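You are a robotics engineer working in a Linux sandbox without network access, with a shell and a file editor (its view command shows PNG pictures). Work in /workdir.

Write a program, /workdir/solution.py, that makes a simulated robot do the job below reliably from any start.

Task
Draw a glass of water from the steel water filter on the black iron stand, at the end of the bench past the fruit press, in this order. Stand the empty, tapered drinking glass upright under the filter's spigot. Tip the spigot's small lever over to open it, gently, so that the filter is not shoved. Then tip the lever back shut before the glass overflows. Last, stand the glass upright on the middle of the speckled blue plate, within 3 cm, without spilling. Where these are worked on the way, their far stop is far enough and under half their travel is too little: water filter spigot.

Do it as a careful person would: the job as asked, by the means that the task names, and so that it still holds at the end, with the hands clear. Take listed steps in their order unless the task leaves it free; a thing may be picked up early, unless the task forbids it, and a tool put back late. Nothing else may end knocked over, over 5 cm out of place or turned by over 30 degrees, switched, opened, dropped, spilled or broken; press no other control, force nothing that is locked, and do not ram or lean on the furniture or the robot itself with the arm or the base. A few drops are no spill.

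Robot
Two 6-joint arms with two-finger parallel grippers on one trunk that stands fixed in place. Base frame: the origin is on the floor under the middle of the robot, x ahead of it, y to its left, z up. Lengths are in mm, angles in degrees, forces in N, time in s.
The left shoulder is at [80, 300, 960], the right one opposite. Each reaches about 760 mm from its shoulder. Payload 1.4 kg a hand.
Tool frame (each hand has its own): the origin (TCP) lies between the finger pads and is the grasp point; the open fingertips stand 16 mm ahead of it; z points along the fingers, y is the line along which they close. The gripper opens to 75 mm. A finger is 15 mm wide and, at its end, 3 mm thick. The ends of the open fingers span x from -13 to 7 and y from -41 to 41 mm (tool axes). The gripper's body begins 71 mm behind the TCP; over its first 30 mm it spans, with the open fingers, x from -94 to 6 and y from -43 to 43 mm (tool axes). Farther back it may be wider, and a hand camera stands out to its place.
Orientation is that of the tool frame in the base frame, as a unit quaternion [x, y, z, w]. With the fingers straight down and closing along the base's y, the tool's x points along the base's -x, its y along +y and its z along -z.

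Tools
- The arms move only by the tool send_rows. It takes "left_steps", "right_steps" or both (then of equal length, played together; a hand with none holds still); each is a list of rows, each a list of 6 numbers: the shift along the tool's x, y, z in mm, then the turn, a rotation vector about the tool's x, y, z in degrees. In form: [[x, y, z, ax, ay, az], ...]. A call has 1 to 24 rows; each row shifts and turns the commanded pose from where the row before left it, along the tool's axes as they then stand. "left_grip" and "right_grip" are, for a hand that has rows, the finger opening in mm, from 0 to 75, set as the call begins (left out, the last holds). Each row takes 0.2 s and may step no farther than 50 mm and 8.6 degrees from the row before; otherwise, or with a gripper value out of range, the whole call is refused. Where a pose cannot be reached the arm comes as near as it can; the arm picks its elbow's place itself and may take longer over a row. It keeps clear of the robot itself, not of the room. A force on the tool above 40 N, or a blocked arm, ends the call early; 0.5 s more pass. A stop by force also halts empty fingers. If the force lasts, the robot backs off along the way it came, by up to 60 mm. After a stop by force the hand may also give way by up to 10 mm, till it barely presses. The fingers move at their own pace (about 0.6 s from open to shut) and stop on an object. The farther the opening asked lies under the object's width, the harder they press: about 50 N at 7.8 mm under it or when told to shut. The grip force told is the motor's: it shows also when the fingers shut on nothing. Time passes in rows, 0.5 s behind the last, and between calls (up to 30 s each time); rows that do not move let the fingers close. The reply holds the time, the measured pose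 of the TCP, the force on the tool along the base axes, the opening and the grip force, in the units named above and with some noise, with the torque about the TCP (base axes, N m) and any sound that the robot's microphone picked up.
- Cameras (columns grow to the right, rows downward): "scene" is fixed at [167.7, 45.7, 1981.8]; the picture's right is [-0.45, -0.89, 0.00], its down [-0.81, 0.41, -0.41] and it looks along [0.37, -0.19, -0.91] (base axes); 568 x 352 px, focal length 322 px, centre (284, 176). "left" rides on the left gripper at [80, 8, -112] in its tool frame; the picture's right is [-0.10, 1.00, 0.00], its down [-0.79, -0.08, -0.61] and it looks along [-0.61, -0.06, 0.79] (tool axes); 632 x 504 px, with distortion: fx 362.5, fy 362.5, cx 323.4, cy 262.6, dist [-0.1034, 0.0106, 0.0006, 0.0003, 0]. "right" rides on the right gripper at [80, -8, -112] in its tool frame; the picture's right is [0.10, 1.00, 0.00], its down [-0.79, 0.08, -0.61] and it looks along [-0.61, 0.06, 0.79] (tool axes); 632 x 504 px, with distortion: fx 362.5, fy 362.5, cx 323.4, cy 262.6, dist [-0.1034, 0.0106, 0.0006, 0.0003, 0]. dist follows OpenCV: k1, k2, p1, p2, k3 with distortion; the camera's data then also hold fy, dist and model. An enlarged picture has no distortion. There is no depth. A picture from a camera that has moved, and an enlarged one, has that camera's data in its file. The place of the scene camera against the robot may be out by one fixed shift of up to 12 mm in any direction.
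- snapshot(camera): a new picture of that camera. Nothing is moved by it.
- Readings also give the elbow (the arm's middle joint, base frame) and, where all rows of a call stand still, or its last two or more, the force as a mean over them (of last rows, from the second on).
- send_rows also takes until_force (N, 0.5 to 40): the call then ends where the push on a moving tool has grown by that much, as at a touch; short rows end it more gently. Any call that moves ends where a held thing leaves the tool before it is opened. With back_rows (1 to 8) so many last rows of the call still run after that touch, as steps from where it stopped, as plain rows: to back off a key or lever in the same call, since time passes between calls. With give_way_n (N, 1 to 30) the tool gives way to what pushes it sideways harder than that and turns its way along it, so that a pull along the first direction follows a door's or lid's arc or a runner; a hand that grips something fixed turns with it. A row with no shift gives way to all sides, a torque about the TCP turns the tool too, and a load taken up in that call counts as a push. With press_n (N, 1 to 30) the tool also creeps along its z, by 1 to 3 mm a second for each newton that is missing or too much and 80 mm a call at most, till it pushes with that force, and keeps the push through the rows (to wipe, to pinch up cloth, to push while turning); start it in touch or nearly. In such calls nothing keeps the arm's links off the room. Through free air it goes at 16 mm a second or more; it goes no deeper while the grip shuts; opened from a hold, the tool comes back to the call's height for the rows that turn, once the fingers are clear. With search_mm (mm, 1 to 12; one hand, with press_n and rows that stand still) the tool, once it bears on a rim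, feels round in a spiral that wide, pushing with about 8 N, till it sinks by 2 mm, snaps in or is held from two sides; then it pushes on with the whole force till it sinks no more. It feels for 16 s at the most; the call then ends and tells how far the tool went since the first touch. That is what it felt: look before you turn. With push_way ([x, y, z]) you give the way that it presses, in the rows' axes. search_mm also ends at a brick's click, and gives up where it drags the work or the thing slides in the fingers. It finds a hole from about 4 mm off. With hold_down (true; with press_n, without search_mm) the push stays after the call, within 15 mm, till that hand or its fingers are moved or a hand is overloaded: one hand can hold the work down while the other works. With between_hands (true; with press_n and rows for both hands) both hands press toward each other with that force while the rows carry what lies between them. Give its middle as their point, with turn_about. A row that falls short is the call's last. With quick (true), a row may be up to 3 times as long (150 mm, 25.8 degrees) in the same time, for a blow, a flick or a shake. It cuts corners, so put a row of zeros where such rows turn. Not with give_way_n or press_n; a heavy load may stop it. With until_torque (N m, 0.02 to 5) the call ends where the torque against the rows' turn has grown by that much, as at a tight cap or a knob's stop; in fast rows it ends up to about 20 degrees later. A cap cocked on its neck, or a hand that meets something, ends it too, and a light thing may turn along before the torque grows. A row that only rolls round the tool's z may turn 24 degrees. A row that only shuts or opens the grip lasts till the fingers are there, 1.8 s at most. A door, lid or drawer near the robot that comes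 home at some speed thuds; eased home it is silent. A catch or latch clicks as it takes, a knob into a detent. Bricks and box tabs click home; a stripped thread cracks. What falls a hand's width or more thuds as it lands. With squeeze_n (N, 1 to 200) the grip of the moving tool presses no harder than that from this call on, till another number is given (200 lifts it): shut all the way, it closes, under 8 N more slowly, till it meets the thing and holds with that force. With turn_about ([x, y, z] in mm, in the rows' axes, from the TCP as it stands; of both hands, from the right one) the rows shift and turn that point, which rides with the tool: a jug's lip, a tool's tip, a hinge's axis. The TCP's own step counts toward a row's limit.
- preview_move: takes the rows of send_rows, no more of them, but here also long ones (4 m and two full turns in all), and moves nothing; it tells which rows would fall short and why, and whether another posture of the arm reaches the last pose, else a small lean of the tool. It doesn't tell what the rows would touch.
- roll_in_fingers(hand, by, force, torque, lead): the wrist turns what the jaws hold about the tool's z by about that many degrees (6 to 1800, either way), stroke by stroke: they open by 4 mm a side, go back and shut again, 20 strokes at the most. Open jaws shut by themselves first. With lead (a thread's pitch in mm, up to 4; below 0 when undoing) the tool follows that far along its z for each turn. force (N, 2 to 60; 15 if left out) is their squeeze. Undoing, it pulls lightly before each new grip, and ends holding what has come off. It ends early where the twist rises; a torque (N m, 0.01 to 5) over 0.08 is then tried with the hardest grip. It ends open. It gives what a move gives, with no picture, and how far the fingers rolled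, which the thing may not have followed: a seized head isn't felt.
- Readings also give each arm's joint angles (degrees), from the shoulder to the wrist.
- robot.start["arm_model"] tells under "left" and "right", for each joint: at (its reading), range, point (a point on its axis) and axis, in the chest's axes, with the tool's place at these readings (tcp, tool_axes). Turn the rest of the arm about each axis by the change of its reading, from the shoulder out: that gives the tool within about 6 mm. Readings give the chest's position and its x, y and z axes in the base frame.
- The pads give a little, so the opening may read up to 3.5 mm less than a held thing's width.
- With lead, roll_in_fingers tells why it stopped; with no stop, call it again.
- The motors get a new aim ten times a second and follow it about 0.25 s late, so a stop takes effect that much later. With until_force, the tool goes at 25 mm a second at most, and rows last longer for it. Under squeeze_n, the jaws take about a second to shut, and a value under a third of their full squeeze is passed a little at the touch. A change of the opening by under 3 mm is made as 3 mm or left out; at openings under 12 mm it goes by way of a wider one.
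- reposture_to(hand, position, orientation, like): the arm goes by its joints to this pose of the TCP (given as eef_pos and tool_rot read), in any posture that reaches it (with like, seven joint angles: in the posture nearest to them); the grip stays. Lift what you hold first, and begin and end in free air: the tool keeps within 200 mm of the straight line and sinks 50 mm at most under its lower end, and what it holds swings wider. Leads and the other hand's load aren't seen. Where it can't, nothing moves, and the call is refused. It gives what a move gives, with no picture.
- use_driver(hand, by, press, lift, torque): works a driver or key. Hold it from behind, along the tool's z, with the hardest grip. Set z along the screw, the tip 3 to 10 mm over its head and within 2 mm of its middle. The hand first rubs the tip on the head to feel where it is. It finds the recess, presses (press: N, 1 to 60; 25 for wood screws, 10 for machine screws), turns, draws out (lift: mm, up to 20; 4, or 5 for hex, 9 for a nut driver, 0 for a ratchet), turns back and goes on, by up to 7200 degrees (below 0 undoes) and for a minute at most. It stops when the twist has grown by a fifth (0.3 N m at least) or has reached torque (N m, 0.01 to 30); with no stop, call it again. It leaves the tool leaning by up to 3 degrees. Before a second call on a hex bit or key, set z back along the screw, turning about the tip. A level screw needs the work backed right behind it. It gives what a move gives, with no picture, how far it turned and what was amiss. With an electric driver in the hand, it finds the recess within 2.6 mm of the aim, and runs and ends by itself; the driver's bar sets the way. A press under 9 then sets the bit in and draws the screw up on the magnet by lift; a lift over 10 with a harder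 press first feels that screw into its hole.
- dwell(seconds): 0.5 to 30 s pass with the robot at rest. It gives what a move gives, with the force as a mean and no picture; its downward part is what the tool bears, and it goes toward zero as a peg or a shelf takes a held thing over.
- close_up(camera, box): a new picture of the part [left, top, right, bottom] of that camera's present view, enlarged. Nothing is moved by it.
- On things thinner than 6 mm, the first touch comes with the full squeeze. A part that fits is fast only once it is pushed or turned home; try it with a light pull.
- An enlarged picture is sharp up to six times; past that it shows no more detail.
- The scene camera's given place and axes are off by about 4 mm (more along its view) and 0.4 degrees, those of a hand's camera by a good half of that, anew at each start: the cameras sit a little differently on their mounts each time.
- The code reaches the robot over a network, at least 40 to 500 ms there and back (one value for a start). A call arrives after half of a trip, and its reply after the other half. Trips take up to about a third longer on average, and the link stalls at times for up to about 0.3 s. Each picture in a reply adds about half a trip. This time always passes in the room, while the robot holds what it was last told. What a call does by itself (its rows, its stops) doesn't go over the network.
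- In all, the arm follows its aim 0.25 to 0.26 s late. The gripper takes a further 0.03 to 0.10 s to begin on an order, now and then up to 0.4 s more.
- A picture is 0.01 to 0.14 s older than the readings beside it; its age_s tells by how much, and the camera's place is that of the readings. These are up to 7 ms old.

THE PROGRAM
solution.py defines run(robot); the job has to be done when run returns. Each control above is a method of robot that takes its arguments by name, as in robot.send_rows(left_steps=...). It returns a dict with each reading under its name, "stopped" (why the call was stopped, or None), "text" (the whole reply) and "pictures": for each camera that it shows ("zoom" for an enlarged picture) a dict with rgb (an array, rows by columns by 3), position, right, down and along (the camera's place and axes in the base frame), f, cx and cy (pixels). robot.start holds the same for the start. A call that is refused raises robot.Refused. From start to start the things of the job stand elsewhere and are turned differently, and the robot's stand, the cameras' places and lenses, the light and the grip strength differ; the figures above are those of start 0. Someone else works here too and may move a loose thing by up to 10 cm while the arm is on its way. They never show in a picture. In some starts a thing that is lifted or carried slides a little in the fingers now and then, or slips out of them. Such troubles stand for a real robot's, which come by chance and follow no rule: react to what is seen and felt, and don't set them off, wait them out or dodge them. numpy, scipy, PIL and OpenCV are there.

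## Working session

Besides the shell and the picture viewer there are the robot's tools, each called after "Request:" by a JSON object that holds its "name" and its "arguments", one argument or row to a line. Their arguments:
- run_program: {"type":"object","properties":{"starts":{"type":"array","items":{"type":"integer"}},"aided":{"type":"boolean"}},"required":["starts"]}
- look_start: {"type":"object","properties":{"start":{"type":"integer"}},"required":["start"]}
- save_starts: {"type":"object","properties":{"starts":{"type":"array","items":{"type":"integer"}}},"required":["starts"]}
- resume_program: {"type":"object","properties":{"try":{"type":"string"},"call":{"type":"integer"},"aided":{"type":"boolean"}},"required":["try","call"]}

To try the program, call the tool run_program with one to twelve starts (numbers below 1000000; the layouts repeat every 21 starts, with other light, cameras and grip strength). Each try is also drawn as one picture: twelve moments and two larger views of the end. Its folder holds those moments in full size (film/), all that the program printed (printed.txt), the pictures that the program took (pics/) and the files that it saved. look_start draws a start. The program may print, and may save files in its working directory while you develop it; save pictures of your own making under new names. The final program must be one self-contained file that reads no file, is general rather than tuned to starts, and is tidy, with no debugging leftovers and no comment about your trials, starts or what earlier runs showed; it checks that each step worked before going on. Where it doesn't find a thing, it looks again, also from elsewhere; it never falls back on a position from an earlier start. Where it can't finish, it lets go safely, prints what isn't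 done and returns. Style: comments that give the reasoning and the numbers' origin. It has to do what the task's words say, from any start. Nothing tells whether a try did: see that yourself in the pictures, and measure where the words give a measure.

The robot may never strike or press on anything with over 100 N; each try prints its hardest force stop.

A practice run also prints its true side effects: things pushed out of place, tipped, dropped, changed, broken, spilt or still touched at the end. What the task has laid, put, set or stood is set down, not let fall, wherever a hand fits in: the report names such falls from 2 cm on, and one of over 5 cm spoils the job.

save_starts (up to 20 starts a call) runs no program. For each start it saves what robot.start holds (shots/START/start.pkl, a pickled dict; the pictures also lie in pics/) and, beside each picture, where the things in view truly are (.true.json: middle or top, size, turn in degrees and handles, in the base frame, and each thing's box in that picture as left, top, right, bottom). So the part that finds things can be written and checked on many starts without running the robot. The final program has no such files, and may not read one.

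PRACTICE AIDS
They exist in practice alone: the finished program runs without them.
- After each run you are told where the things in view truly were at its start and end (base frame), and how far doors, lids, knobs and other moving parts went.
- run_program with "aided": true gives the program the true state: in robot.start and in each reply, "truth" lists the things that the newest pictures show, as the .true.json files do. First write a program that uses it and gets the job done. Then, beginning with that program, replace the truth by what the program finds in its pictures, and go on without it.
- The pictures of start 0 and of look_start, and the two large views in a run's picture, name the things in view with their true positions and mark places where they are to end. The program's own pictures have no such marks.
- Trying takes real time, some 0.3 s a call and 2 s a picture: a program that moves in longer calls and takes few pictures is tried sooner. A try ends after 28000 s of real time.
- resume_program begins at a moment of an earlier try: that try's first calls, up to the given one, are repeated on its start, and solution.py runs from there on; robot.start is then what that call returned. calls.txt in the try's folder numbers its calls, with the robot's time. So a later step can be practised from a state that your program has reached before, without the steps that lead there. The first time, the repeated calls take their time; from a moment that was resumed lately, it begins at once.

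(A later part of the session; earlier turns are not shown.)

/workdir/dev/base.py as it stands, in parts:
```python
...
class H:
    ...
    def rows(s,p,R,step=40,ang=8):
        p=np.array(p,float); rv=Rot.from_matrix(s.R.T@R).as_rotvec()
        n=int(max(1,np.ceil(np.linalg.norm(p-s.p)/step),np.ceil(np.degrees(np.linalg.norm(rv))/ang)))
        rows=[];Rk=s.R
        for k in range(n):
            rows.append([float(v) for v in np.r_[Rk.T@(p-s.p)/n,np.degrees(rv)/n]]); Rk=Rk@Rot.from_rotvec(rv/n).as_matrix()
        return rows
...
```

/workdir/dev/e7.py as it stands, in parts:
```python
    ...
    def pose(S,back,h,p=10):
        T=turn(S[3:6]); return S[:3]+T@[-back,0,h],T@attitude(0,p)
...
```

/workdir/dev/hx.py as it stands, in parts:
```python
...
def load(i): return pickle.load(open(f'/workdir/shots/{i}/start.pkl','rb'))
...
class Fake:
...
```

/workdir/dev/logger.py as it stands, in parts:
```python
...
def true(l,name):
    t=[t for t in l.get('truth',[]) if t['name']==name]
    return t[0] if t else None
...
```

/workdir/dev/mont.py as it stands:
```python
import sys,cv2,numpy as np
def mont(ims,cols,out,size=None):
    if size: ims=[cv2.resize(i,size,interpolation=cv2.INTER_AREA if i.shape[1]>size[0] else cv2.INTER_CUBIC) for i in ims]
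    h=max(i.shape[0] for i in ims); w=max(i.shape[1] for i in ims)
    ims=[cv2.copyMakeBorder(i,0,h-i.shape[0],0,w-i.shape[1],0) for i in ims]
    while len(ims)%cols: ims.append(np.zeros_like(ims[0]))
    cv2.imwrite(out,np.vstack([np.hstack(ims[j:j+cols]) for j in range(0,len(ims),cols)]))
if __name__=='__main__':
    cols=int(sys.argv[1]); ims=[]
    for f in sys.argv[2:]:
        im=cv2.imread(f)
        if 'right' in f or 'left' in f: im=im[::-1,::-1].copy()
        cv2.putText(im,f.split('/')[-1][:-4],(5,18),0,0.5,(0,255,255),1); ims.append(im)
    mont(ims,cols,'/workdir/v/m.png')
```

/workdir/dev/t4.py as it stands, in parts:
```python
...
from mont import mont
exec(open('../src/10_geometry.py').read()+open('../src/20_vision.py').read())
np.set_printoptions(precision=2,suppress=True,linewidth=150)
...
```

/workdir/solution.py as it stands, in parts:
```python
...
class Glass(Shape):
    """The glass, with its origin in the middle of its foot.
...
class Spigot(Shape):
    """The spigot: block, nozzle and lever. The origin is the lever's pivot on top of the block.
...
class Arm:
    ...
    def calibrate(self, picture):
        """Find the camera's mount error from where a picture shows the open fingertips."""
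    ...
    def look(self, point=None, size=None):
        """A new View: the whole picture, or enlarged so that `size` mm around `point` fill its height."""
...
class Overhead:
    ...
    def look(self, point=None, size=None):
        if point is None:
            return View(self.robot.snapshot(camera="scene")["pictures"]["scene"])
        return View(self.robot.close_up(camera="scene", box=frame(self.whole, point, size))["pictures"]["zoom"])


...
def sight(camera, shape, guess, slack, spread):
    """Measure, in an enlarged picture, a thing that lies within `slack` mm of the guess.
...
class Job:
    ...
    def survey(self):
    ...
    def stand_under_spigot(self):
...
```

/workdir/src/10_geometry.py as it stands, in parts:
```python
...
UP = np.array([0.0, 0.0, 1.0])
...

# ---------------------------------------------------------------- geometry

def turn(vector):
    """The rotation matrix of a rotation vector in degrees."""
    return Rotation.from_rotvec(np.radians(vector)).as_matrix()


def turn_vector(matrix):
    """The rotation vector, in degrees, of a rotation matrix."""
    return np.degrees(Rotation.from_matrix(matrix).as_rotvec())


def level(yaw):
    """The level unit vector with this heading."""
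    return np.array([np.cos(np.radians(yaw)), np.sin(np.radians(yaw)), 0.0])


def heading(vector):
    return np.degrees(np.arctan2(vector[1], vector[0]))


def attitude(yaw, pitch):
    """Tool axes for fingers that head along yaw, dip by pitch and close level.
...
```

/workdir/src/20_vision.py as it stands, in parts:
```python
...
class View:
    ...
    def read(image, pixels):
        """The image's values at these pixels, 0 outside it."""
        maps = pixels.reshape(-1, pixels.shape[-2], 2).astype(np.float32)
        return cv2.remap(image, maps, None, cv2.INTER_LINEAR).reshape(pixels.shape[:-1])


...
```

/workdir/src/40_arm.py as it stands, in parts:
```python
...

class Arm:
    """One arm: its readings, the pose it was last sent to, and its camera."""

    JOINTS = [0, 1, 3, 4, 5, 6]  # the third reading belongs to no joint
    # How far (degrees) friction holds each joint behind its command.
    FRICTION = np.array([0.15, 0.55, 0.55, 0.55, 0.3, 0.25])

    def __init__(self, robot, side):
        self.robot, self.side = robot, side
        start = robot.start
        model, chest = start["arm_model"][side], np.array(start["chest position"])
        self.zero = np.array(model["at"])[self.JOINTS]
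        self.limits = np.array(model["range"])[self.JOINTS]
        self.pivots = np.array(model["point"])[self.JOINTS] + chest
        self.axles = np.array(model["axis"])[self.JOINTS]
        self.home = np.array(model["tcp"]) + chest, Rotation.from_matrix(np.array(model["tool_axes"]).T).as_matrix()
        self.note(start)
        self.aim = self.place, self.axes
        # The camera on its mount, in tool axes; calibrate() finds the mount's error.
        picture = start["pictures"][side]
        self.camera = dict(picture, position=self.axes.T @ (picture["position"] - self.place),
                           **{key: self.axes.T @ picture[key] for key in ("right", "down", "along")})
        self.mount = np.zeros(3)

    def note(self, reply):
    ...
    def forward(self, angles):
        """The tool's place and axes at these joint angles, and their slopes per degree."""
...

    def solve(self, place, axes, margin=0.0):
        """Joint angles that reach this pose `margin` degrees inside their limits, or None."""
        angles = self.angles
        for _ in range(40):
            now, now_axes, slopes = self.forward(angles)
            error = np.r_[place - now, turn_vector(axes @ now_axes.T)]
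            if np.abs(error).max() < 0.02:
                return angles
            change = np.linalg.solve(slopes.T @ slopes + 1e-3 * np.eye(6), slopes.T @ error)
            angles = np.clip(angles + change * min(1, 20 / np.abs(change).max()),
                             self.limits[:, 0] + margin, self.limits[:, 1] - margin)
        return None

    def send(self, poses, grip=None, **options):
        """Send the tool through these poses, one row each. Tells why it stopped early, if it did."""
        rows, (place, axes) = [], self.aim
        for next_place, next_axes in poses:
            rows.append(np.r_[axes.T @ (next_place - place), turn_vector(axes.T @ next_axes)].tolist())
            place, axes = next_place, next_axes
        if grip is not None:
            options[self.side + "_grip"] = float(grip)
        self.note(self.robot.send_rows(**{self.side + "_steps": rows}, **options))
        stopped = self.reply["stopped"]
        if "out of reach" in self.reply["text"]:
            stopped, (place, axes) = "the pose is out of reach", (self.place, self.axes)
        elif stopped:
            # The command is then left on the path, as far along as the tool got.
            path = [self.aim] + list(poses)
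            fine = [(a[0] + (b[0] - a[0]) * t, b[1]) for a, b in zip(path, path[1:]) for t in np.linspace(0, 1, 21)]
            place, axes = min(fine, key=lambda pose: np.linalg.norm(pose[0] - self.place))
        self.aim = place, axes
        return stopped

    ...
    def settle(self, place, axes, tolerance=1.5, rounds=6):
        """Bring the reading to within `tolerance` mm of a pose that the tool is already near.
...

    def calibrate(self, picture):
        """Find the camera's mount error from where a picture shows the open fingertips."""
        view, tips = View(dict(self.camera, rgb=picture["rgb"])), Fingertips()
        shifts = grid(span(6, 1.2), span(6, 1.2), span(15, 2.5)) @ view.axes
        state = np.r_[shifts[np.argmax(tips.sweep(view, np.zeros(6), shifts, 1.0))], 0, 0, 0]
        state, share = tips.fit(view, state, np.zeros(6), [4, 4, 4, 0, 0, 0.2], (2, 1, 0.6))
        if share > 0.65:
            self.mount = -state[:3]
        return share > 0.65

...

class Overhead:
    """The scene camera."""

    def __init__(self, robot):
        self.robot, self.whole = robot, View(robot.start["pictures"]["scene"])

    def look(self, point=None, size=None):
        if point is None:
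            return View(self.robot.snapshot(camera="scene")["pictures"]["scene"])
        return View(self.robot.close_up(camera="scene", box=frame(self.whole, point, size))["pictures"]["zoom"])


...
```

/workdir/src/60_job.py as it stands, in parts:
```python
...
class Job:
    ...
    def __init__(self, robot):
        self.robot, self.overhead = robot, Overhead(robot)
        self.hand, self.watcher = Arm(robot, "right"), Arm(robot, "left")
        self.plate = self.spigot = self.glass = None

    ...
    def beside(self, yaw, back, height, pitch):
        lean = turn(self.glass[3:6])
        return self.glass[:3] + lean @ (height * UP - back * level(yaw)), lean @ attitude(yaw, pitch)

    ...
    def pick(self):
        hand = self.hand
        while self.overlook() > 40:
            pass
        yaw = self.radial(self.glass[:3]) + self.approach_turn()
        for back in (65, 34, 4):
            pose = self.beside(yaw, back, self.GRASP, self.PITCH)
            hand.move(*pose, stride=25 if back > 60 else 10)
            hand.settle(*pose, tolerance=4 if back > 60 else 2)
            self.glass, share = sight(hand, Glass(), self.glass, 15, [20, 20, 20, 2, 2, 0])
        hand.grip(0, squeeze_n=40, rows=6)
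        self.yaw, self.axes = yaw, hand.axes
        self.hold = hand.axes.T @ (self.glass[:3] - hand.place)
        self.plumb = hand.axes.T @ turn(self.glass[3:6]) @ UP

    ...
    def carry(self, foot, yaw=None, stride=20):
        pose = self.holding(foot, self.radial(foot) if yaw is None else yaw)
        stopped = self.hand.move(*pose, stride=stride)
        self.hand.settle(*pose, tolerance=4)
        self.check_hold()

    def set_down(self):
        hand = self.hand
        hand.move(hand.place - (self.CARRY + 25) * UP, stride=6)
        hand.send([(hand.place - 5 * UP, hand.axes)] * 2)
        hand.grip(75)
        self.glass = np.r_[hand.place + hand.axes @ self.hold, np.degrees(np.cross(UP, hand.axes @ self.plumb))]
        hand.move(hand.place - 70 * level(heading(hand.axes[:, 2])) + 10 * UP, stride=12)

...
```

View /workdir/v/m.png

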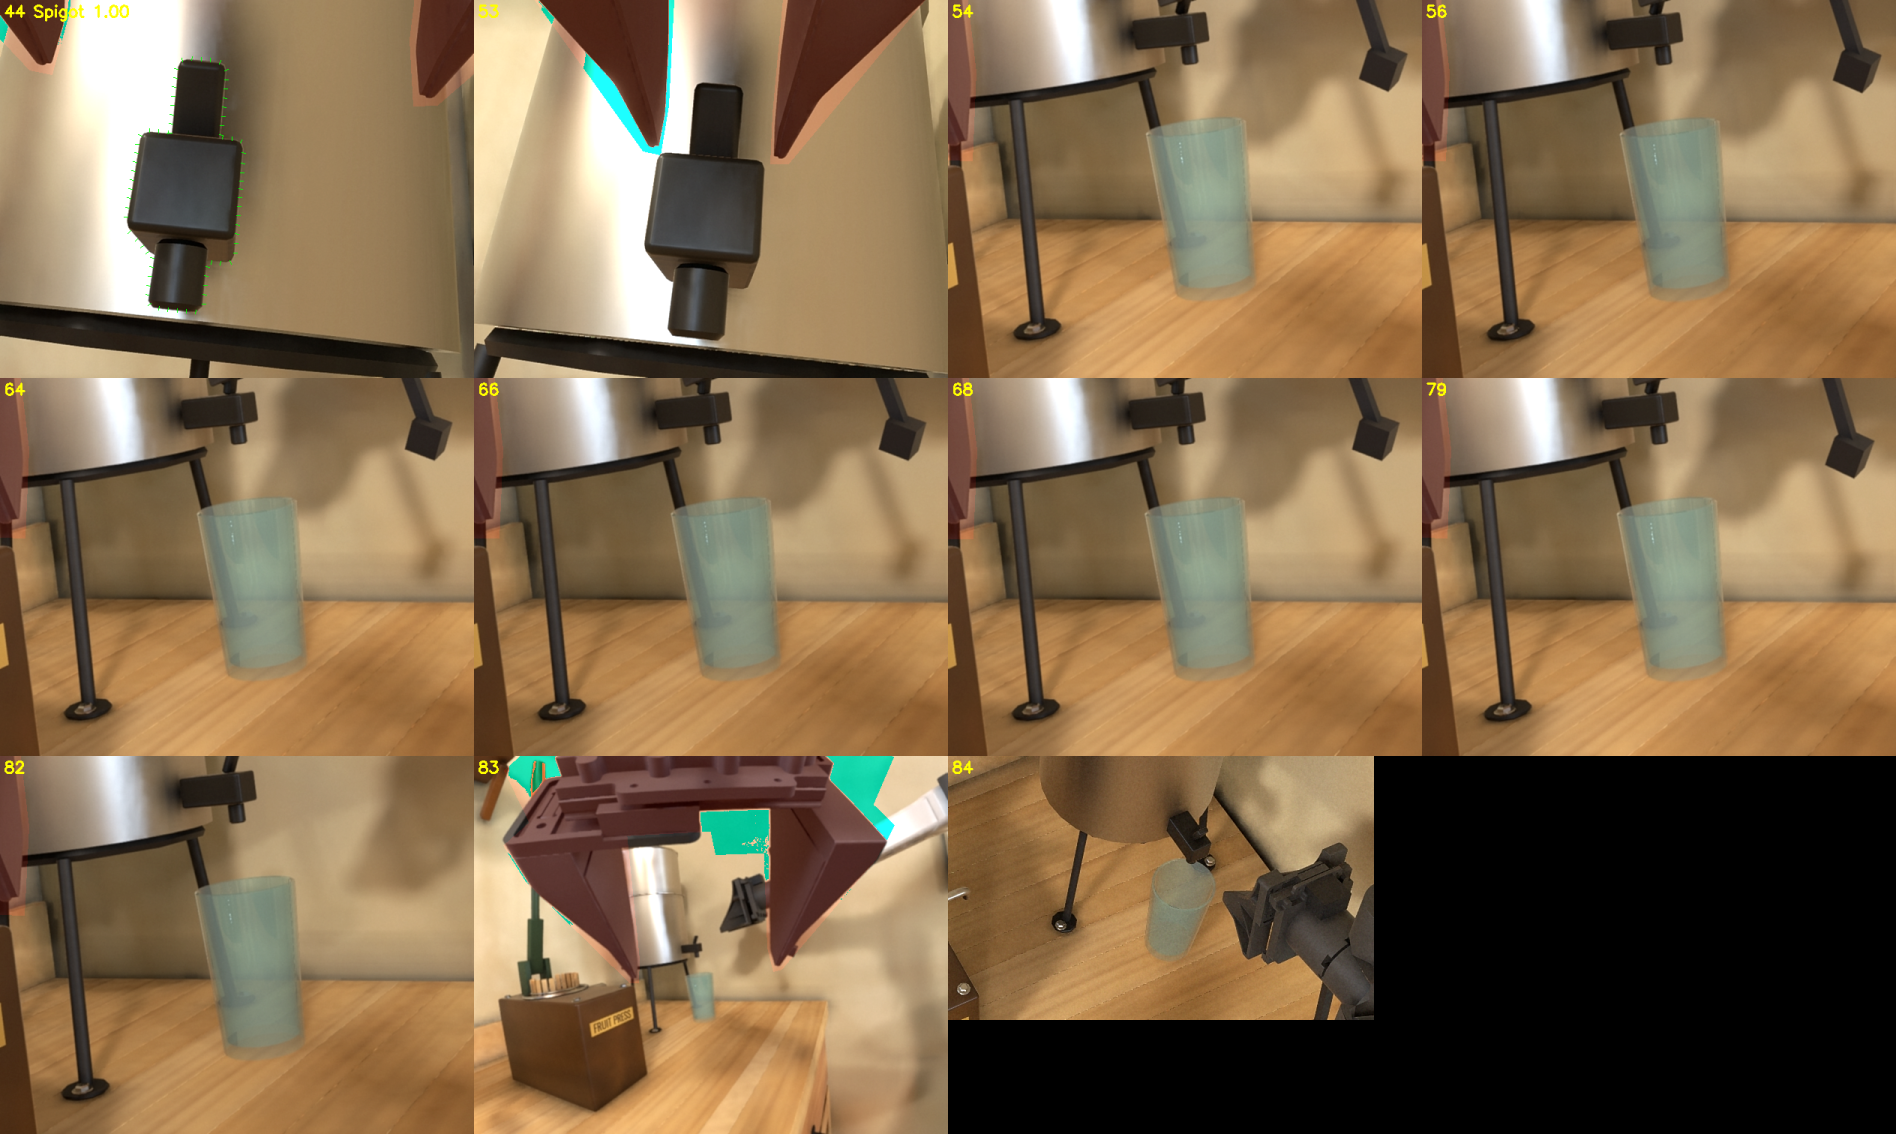

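```bash
cd /workdir/dev; cat > t15.py <<'E'
from hx import *
np.set_printoptions(precision=2)
for run in sys.argv[1:]:
    log=pickle.load(open(f'/workdir/runs/{run}/log.pkl','rb')); R=Arm(Fake(log[0][1]),'right'); aim=R.aim; rows=[]
    for i,(t,l) in enumerate(log[1:],1):
        if l['call']!='send_rows' or 'right_steps' not in l['args']: continue
        q0=R.solve(R.place,R.axes); R.note(l); prev=aim
        for r in l['args']['right_steps']:
            prev=aim; aim=(aim[0]+aim[1]@r[:3],aim[1]@turn(r[3:]))
        if l['stopped'] or 'reach' in l['text'] or 'leant' in l['text']: break
        qa,qn,qp=R.solve(*aim),R.solve(R.place,R.axes),R.solve(*prev)
        if qa is None or qn is None or qp is None or len(l['args']['right_steps'])<3: continue
        d=qa-qp; big=(np.abs(qn-q0)>2)&(np.sign(d)==np.sign(qn-q0))
        rows.append(np.r_[np.where(big,np.sign(d),0),qa-qn,R.opening<70])
    A=np.array(rows); o=run
    for j in range(6):
        p=A[(A[:,j]>0)&(A[:,12]==0),6+j]; m=A[(A[:,j]<0)&(A[:,12]==0),6+j]
        o+=f' | {np.mean(p) if len(p) else 0:+.2f}±{np.std(p) if len(p) else 0:.2f} {np.mean(m) if len(m) else 0:+.2f}±{np.std(m) if len(m) else 0:.2f}'
    print(o)
    if run.startswith('011'): print(A[:16])
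E
python t15.py 009_start3 009_start17 009_start30 009_start34 010_start0 010_start9 011_start0
```

```text
009_start3 | +0.42±0.05 -0.25±0.00 | +0.60±0.22 -0.37±0.23 | +0.50±0.10 -0.63±0.18 | +0.39±0.15 -0.32±0.19 | +0.34±0.00 -0.33±0.24 | +0.54±0.00 -0.37±0.09
009_start17 | +0.17±0.14 +0.00±0.00 | +0.00±0.00 -0.37±0.03 | +0.70±0.18 +0.00±0.00 | +0.00±0.00 -0.70±0.25 | +0.44±0.00 -0.06±0.00 | +0.13±0.00 +0.00±0.00
009_start30 | +0.38±0.00 -0.18±0.02 | +0.58±0.09 -0.58±0.24 | +0.54±0.02 -0.59±0.15 | +0.38±0.22 -0.42±0.23 | +0.00±0.00 -0.17±0.00 | +0.00±0.00 -0.34±0.00
009_start34 | +0.00±0.00 -0.20±0.13 | +0.49±0.18 -0.34±0.14 | +0.34±0.26 -0.70±0.26 | +0.62±0.39 -0.37±0.30 | +0.00±0.00 -0.16±0.13 | +0.00±0.00 -0.13±0.00
010_start0 | +0.33±0.00 +0.00±0.00 | +0.64±0.18 -0.33±0.00 | +0.51±0.00 -0.46±0.43 | -0.01±0.05 -0.52±0.28 | +0.00±0.00 -0.24±0.00 | +0.00±0.00 +0.00±0.00
010_start9 | +0.22±0.00 +0.00±0.00 | +0.64±0.09 -0.50±0.00 | +0.13±0.00 -0.45±0.27 | +0.48±0.33 -0.50±0.34 | +0.00±0.00 +0.00±0.00 | +0.00±0.00 +0.00±0.00
011_start0 | +0.28±0.00 -0.35±0.18 | +0.62±0.15 -0.72±0.28 | +0.63±0.12 -0.63±0.26 | +0.31±0.21 -0.56±0.48 | +0.00±0.00 -0.42±0.45 | +0.00±0.00 -0.08±0.00
[[ 0.   -1.   -1.    1.    0.    0.    0.4  -0.33 -0.29  0.07  0.46  0.28  0.  ]
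 [-1.    1.   -1.   -1.    0.    0.   -0.17  0.85 -1.07  0.11  0.03  0.05  0.  ]
 [ 1.   -1.    1.    1.    0.    0.    0.28 -0.64  0.5   0.33  0.19  0.13  0.  ]
 [ 0.    0.    1.   -1.   -1.    0.    0.22  0.47  0.62 -0.99  0.03  0.26  0.  ]
 [ 0.    1.   -1.    0.    0.    0.    0.07  0.41 -0.56 -0.09 -0.3   0.14  0.  ]
 [ 0.    1.   -1.    0.    0.    0.    0.19  0.63 -0.68  0.42 -0.11  0.03  0.  ]
 [ 0.    0.    0.    0.    0.    0.    0.13  0.45 -0.15 -0.13 -0.18  0.21  1.  ]
 [ 0.    0.   -1.    1.    0.    0.    0.05 -1.36 -0.36 -0.98  0.12  0.12  1.  ]
 [-1.    0.    0.    0.    0.    0.   -0.29 -0.05 -1.29 -1.73 -0.13  0.12  1.  ]
 [ 0.    1.   -1.    1.    0.    0.   -0.   -0.   -1.54 -1.43  0.02  0.07  1.  ]
 [ 0.    0.    1.   -1.    0.    0.    0.14  0.58  0.87  1.29  0.17  0.05  1.  ]
 [ 0.    0.    0.    0.    0.    0.    0.04  0.17 -0.33 -0.95 -0.27  0.23  0.  ]
 [ 0.   -1.    1.   -1.    0.    0.   -0.16 -1.11  0.78 -0.79 -0.62  0.15  0.  ]
 [-1.   -1.    0.    1.   -1.   -1.   -0.53 -0.81 -0.37  0.2  -0.87 -0.08  0.  ]
 [ 0.    1.   -1.    1.    0.    0.    0.24  0.59 -0.53  0.63  0.27  0.2   0.  ]
 [ 0.    0.    0.    0.    0.    0.    0.12  0.44 -0.04  0.01 -0.1   0.14  1.  ]]
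```

```bash
cd /workdir; python - <<'E'
p='src/40_arm.py'; s=open(p).read()
a=s.index('class Arm:'); b=s.index('    def __init__(self, robot, side)')
s=s[:a]+'''class Arm:
    """One arm and its camera.

    The joints are soft, so the command has to lead the place that is meant:
    aim = plan + drag + sag, joint by joint. Drag is friction, and follows the
    way a joint last turned. Sag is mostly load, and is learnt after each free move.
    """

    JOINTS = [0, 1, 3, 4, 5, 6]  # the third reading belongs to no joint
    # Degrees of lead that friction takes; on the low side, so that corrections do not overshoot.
    FRICTION = np.array([0.2, 0.45, 0.45, 0.35, 0.2, 0.2])

'''+s[b:]
s=s.replace('''        self.aim = self.place, self.axes
        # The camera''','''        self.aim = self.place, self.axes
        self.plan, self.drag, self.sag = self.posture(), np.zeros(6), np.zeros(6)
        # The camera''')
s=s.replace('''    def solve(self, place, axes, margin=0.0):
        """Joint angles that reach this pose `margin` degrees inside their limits, or None."""
        angles = self.angles
''','''    def solve(self, place, axes, near=None):
        """Joint angles within their limits that reach this pose, or None."""
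        angles = self.angles if near is None else near
''').replace('''            angles = np.clip(angles + change * min(1, 20 / np.abs(change).max()),
                             self.limits[:, 0] + margin, self.limits[:, 1] - margin)
''','''            angles = np.clip(angles + change * min(1, 20 / np.abs(change).max()), *self.limits.T)
''')
a=s.index('    def send(self'); b=s.index('    def calibrate')
s=s[:a]+'''    def posture(self):
        """The joint angles that put the model's tool exactly where it is read."""
        angles = self.solve(self.place, self.axes)
        return self.angles if angles is None else angles

    def follow(self, path, free=True, grip=None, **options):
        """Send the joints along a path, a row to each posture. `free` says that nothing is touched.

        Raises Stopped if the call ends early.
        """
        rows, steps = [], [(self.plan, self.drag, self.aim)]
        for angles in path:
            plan, drag, (place, axes) = steps[-1]
            drag = np.clip(drag + 4 * (angles - plan), -self.FRICTION, self.FRICTION)
            aim = self.forward(angles + drag + self.sag)[:2]
            rows.append(np.r_[axes.T @ (aim[0] - place), turn_vector(axes.T @ aim[1])].tolist())
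            steps.append((angles, drag, aim))
        if grip is not None:
            options[self.side + "_grip"] = float(grip)
        self.note(self.robot.send_rows(**{self.side + "_steps": rows}, **options))
        self.plan, self.drag, self.aim = steps[-1]
        stopped = self.reply["stopped"] or ("out of reach" in self.reply["text"] and "a pose is out of reach")
        if stopped:
            # The command then stays where the tool got to.
            self.aim, self.plan = (self.place, self.axes), self.posture()
            self.drag, self.sag = np.zeros(6), np.zeros(6)
            raise Stopped(stopped)
        if free:
            now = self.posture()
            self.plan, self.sag = now, self.sag + self.plan - now

    def move(self, place, axes=None, stride=30.0, **options):
        """Go straight to a pose, easing in and out, at most `stride` mm a row."""
        start, start_axes, _ = self.forward(self.plan)
        twist = np.zeros(3) if axes is None else turn_vector(axes @ start_axes.T)
        for leg in legs(max(np.linalg.norm(place - start) / stride, np.linalg.norm(twist) / 6)):
            path = [self.plan]
            for t in leg:
                path.append(self.solve(start + (place - start) * t, turn(twist * t) @ start_axes, path[-1]))
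                if path[-1] is None:
                    raise Stopped("a pose is out of reach")
            self.follow(path[1:], **options)

    def swing(self, place, axes):
        """Go through free air by turning the joints evenly, which keeps them inside their limits."""
        start, goal = self.plan, self.solve(place, axes)
        if goal is None:
            raise Stopped("a pose is out of reach")
        rates = [self.forward(start + (goal - start) * t)[2] @ (goal - start) for t in np.linspace(0, 1, 7)]
        for leg in legs(max(max(np.linalg.norm(rate[:3]) / 38, np.linalg.norm(rate[3:]) / 6) for rate in rates)):
            self.follow([start + (goal - start) * t for t in leg])

    def reach(self, place, axes, stride, tolerance):
        """Go straight to a pose, and correct until the reading is within `tolerance` mm of it."""
        for _ in range(7):
            self.move(place, axes, stride)
            if np.linalg.norm(place - self.place) < tolerance:
                break

    def rise(self, height):
        """Go straight up from the rest pose. Tipping the hand outward meanwhile spares the wrist's limit."""
        outward = heading(self.place - self.pivots[0])
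        tipped = turn(-35 * level(outward + 90)) @ self.axes
        self.move(np.r_[self.place[:2], height], tipped)

    def grip(self, opening, rows=3, **options):
        self.follow([self.plan] * rows, free=False, grip=opening, **options)

    def relax(self):
        """Stop pushing and stop bearing: command the very pose that is read."""
        self.sag = self.drag = np.zeros(6)
        self.plan = self.posture()
        self.follow([self.plan] * 3, free=False)

'''+s[b:]
a=s.index("class Overhead")
s=s[:a]+'''def legs(rows):
    """Shares (0 to 1) of a way that would take so many rows at full pace, eased and split into calls."""
    # A half cosine peaks at 1.57 times its mean pace; a call has 24 rows at most.
    rows = max(1.6 * rows, 2)
    calls = int(np.ceil(rows / 24))
    ease = (1 - np.cos(np.linspace(0, np.pi, int(np.ceil(rows / calls)) + 1)[1:])) / 2
    return [(call + ease) / calls for call in range(calls)]


'''+s[a:]
open(p,'w').write(s)
p='src/10_geometry.py'; s=open(p).read()
s=s.replace('''

# ---------------------------------------------------------------- geometry''','''

class Stopped(Trouble):
    """A move that ended early: a knock, a slip, or a pose out of reach."""


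# ---------------------------------------------------------------- geometry''')
open(p,'w').write(s)
p='src/60_job.py'; s=open(p).read()
s=s.replace('''            pose = self.beside(yaw, back, self.GRASP, self.PITCH)
            hand.move(*pose, stride=25 if back > 60 else 10)
            hand.settle(*pose, tolerance=4 if back > 60 else 2)
''','''            hand.reach(*self.beside(yaw, back, self.GRASP, self.PITCH), *((25, 5) if back > 60 else (10, 2.5)))
''').replace('''        stopped = self.hand.move(*pose, stride=stride)
        self.hand.settle(*pose, tolerance=4)
''','''        self.hand.reach(*pose, stride, 4)
''').replace('''        hand.move(hand.place - (self.CARRY + 25) * UP, stride=6)
        hand.send([(hand.place - 5 * UP, hand.axes)] * 2)
''','''        hand.move(hand.place - (self.CARRY - 10) * UP, stride=5)
        place = hand.place
        for _ in range(9):
            place = place - 5 * UP
            hand.move(place, stride=4, free=False)
            if hand.place[2] - place[2] > 5:
                break
        hand.relax()
''')
open(p,'w').write(s)
E
cd dev; cat > t16.py <<'E'
from hx import *
R=Arm(Fake(load(0)),'right')
for S in ([695,-450,1121.],[695,-500,1121.],[595,-450,1121.]):
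  for p in (5,20):
    print(S,p,*[(yaw,None if (a:=R.solve(np.array(S),attitude(yaw,p))) is None else np.round(a).astype(int).tolist()) for yaw in (-45,-60,-70,-80)])
E
python t16.py
```

```text
[695, -450, 1121.0] 5 (-45, [-4, 42, 54, 0, 131, 4]) (-60, [-1, 62, 17, 21, 149, 8]) (-70, None) (-80, None)
[695, -450, 1121.0] 20 (-45, None) (-60, None) (-70, None) (-80, None)
[695, -500, 1121.0] 5 (-45, [-9, 44, 51, 1, 126, 4]) (-60, None) (-70, None) (-80, None)
[695, -500, 1121.0] 20 (-45, None) (-60, None) (-70, None) (-80, None)
[595, -450, 1121.0] 5 (-45, [-5, 17, 92, -13, 130, 4]) (-60, [-1, 24, 81, -6, 148, 8]) (-70, [0, 31, 70, 3, 160, 14]) (-80, [1, 42, 48, 29, 170, 29])
[595, -450, 1121.0] 20 (-45, [-7, 23, 70, 22, 126, 15]) (-60, [-3, 33, 53, 38, 142, 27]) (-70, None) (-80, None)
```

```bash
cd /workdir; cat > dev/e7.py <<'E'
def run(robot):
    job=Job(robot); R,L=job.hand,job.watcher; R.calibrate(robot.start['pictures']['right'])
    job.survey(); R.rise(1090); job.stand_under_spigot()
    sight(R,Glass(),job.glass,15,[20,20,20,2,2,0])
    S=job.spigot
    L.rise(1090); L.swing(np.array([S[0]-300,20,1130.]),attitude(-58,35))
    def pose(S,back,x,h=19,p=8,yaw=-42):
        T=turn(S[3:6]); return S[:3]+T@([x,0,h]-back*level(yaw)),T@attitude(yaw,p)
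    R.move(*pose(S,110,-20,yaw=-30),stride=25)
    R.grip(38)
    for back in (55,25,5):
        R.reach(*pose(S,back,-7),10,1.5 if back<30 else 4)
        S,q=sight(R,Spigot(),S,12,[10,10,10,2,2,2,0])
    R.reach(*pose(S,5,-7),10,1.5)
    L.look(S[:3]-UP*80,280)
    def st(tag):
        l=R.reply; t=true(l,'water filter spigot')
        print(tag,R.time,R.place-pose(S,5,0)[0],'F',R.force,'w',R.opening,t and (t['now'],t['pivot']),[x[:160] for x in l['text'].split('\n') if not x.startswith(('left_','right_','time','chest','right joints','left joints'))])
    st('at'); R.grip(20); st('straddled')
    for x in range(-4,20,3):
        R.move(*pose(S,5,x),free=False); st(f'push {x}')
    robot.tag='lv'; R.look(S[:3],70)
    for k in range(3): L.look(S[:3]-UP*80,280); R.grip(20,rows=1); st('wait')
    robot.tag=''
    for x in (0,-6,-9,-12,-15,-18):
        R.move(*pose(S,5,x),free=False); st(f'pull {x}')
    robot.tag='lv'; L.look(S[:3]-UP*80,280); R.grip(38); st('open'); R.move(*pose(S,60,-10)); sight(R,Spigot(),S,12,[10,10,10,2,2,2,20]); L.look(S[:3]-UP*80,280); L.look(); job.overhead.look(S[:3]-UP*100,300)
E
cat src/[1-9]*.py dev/e7.py dev/logger.py > solution.py
```

```text
(no output)
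```

Request:
{"name": "run_program", "arguments": {
  "starts": [0],
  "aided": true
}}

```text
start 0: the program ran to its end; ended at 108 s after 77 calls; force stops 0; side effects: none; picture: runs/012_start0/film.png
truly, at the start (base frame, mm): drinking glass middle [553.0, -144.0, 968.0], turned -28.0 degrees; spot under the filter spigot top [685.0, -450.0, 910.0], turned -90.0 degrees; dinner plate middle [520.0, 86.0, 921.0], turned 23.0 degrees; coffee bean jar middle [500.0, 341.0, 960.0], turned 90.0 degrees; mug middle [471.0, 531.0, 954.0], turned 180.0 degrees; mug middle [610.0, 460.0, 954.0], turned 90.0 degrees; fifth bench cabinet drawer middle [644.0, -230.0, 755.0], slid to 0.0 (shut 0.0, open 410.0); fourth bench cabinet top drawer middle [644.0, 510.0, 755.0], slid to 0.0 (shut 0.0, open 410.0); dent corn jar middle [500.0, 671.0, 960.0], turned 90.0 degrees; coffee mill crank middle [675.0, 150.0, 1073.0], turned to 0.0 degrees (shut 0.0, open 360.0)
truly, at the end (base frame, mm): drinking glass middle [693.0, -451.0, 968.0], turned -59.0 degrees; spot under the filter spigot top [685.0, -450.0, 910.0], turned -90.0 degrees; water filter spigot middle [690.0, -450.0, 1116.0], turned to -0.0 degrees (shut 0.0, open 50.0); dinner plate middle [520.0, 86.0, 921.0], turned 23.0 degrees; water filter middle [805.0, -450.0, 1154.0], turned -90.0 degrees; top tank of the filter middle [830.0, -450.0, 1296.0], turned -90.0 degrees; coffee mill crank middle [675.0, 150.0, 1073.0], turned to 0.0 degrees (shut 0.0, open 360.0); fruit press lever middle [801.0, -120.0, 1276.0], turned to 0.0 degrees (shut 0.0, open 75.0); coffee bean jar middle [500.0, 341.0, 960.0], turned 90.0 degrees; fifth bench cabinet drawer middle [644.0, -230.0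, 755.0], slid to 0.0 (shut 0.0, open 410.0)
truly, parts that move: fifth bench cabinet drawer slides from 0 (shut) to 410 (open) mm: 0 at the start, 0 to 0 on the way, 0 at the end; fourth bench cabinet top drawer slides from 0 (shut) to 410 (open) mm: 0 at the start, 0 to 0 on the way, 0 at the end; coffee mill crank turns from 0 (shut) to 360 (open) degrees: 0 at the start, 0 to 0 on the way, 0 at the end; water filter spigot turns from 0 (shut) to 50 (open) degrees: -0 at the start, -0 to 1.3 on the way, -0 at the end; baseboard heater thermostat dial turns from 0 (shut) to 240 (open) degrees: 0 at the start, 0 to 0 on the way, 0 at the end; fruit press lever turns from 0 (shut) to 75 (open) degrees: 0 at the start, 0 to 0 on the way, 0 at the end; grain mill crank turns from 0 (shut) to 360 (open) degrees: 0 at the start, 0 to 0 on the way, 0 at the end
. ] q 0.93 true [ 690. -453.  930.] 2 err [4.2 8.6 0.4]
  [32] right Glass [ 696.2 -450.1  907.2    3.5   -0.4    0. ] q 1.00 true [ 693. -451.  910.] 0 err [ 3.2  0.9 -2.8]
  [39] right Spigot [ 703.8 -450.7 1104.4    3.5   -2.    -1.1  -25. ] q 0.92 true [ 695. -450. 1106.] -0.0 err [ 8.8 -0.7 -1.6]
  [43] right Spigot [ 702.8 -451.3 1105.2    3.5   -2.1   -1.1  -25. ] q 0.96 true [ 695. -450. 1106.] -0.0 err [ 7.8 -1.3 -0.8]
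  [45] right Spigot [ 702.4 -452.  1104.9    3.6   -2.    -1.3  -25. ] q 0.97 true [ 695. -450. 1106.] -0.0 err [ 7.4 -2.  -1.1]
at 81.3 [-7.2 -0.6 -1.3] F [10.8 -0.6  1.7] w 37.8 (-0.0, [695.0, -450.0, 1106.0]) []
straddled 83.3 [-7.1 -0.9 -1.6] F [ 5.5 -0.5  1.2] w 20.3 (-0.0, [695.0, -450.0, 1106.0]) []
push -4 84.5 [-5.9  1.6  6. ] F [-8.7  0.4 -3.2] w 20.3 (-0.0, [695.0, -450.0, 1106.0]) []
push -1 85.6 [-1.7  2.   1.9] F [-10.    0.5  -3.8] w 20.3 (0.0, [695.0, -450.0, 1106.0]) []
push 2 86.7 [-0.6  1.3  2.2] F [-7.8  0.3 -1.9] w 20.3 (0.5, [695.0, -450.0, 1106.0]) []
push 5 87.8 [1.3 0.3 2.3] F [-8.5  0.5 -2.1] w 20.3 (0.6, [695.0, -450.0, 1106.0]) []
push 8 88.9 [ 3.4 -1.   3. ] F [-9.5  0.2 -3.1] w 20.3 (0.8, [695.0, -450.0, 1106.0]) []
push 11 90.1 [ 5.5 -2.5  3.2] F [-13.6   1.1  -5.6] w 20.3 (1.1, [695.0, -450.0, 1106.0]) []
push 14 91.2 [ 6.9 -3.4  3.9] F [-9.   0.5 -3.5] w 20.3 (1.3, [695.0, -450.0, 1106.0]) []
push 17 92.3 [13.2 -2.9  6.9] F [-8.9  0.  -2.8] w 20.3 (0.5, [695.0, -450.0, 1106.0]) []
wait 93.9 [13.6 -2.4  7. ] F [-6.6  0.1 -2.2] w 20.3 (0.5, [695.0, -450.0, 1106.0]) []
wait 95.1 [13.3 -2.2  7. ] F [-6.4  0.8 -2.3] w 20.3 (0.5, [695.0, -450.0, 1106.0]) []
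wait 96.3 [13.3 -2.1  7. ] F [-7.  -0.3 -2.5] w 20.3 (0.5, [695.0, -450.0, 1106.0]) []
pull 0 97.4 [ 4.1 -1.7  6.8] F [ 9.1 -2.5  3.6] w 20.3 (-0.0, [695.0, -450.0, 1106.0]) []
pull -6 98.5 [-3.3 -2.  -5.3] F [13.3 -0.5  4.1] w 20.3 (-0.0, [695.0, -450.0, 1106.0]) []
pull -9 99.6 [-5.5 -0.6 -4.3] F [ 9.5 -0.7  1.9] w 20.3 (-0.0, [695.0, -450.0, 1106.0]) []
pull -12 100.7 [-7.9  0.8 -3.4] F [ 9.8 -0.5  2. ] w 20.3 (-0.0, [695.0, -450.0, 1106.0]) []
pull -15 101.8 [-10.4   2.4  -2.9] F [ 9.5 -1.4  3.1] w 20.3 (-0.0, [695.0, -450.0, 1106.0]) []
pull -18 103.0 [-12.9   2.8  -2.4] F [ 8.4 -1.   2.1] w 20.3 (-0.0, [695.0, -450.0, 1106.0]) []
open 104.8 [-15.7   2.3  -4. ] F [ 8.4 -1.3  1.2] w 38.2 (-0.0, [695.0, -450.0, 1106.0]) []
  [74] right Spigot [ 702.5 -450.2 1104.8    3.4   -2.3   -1.5  -25.9] q 0.96 true [ 695. -450. 1106.] -0.0 err [ 7.5 -0.2 -1.2]
```

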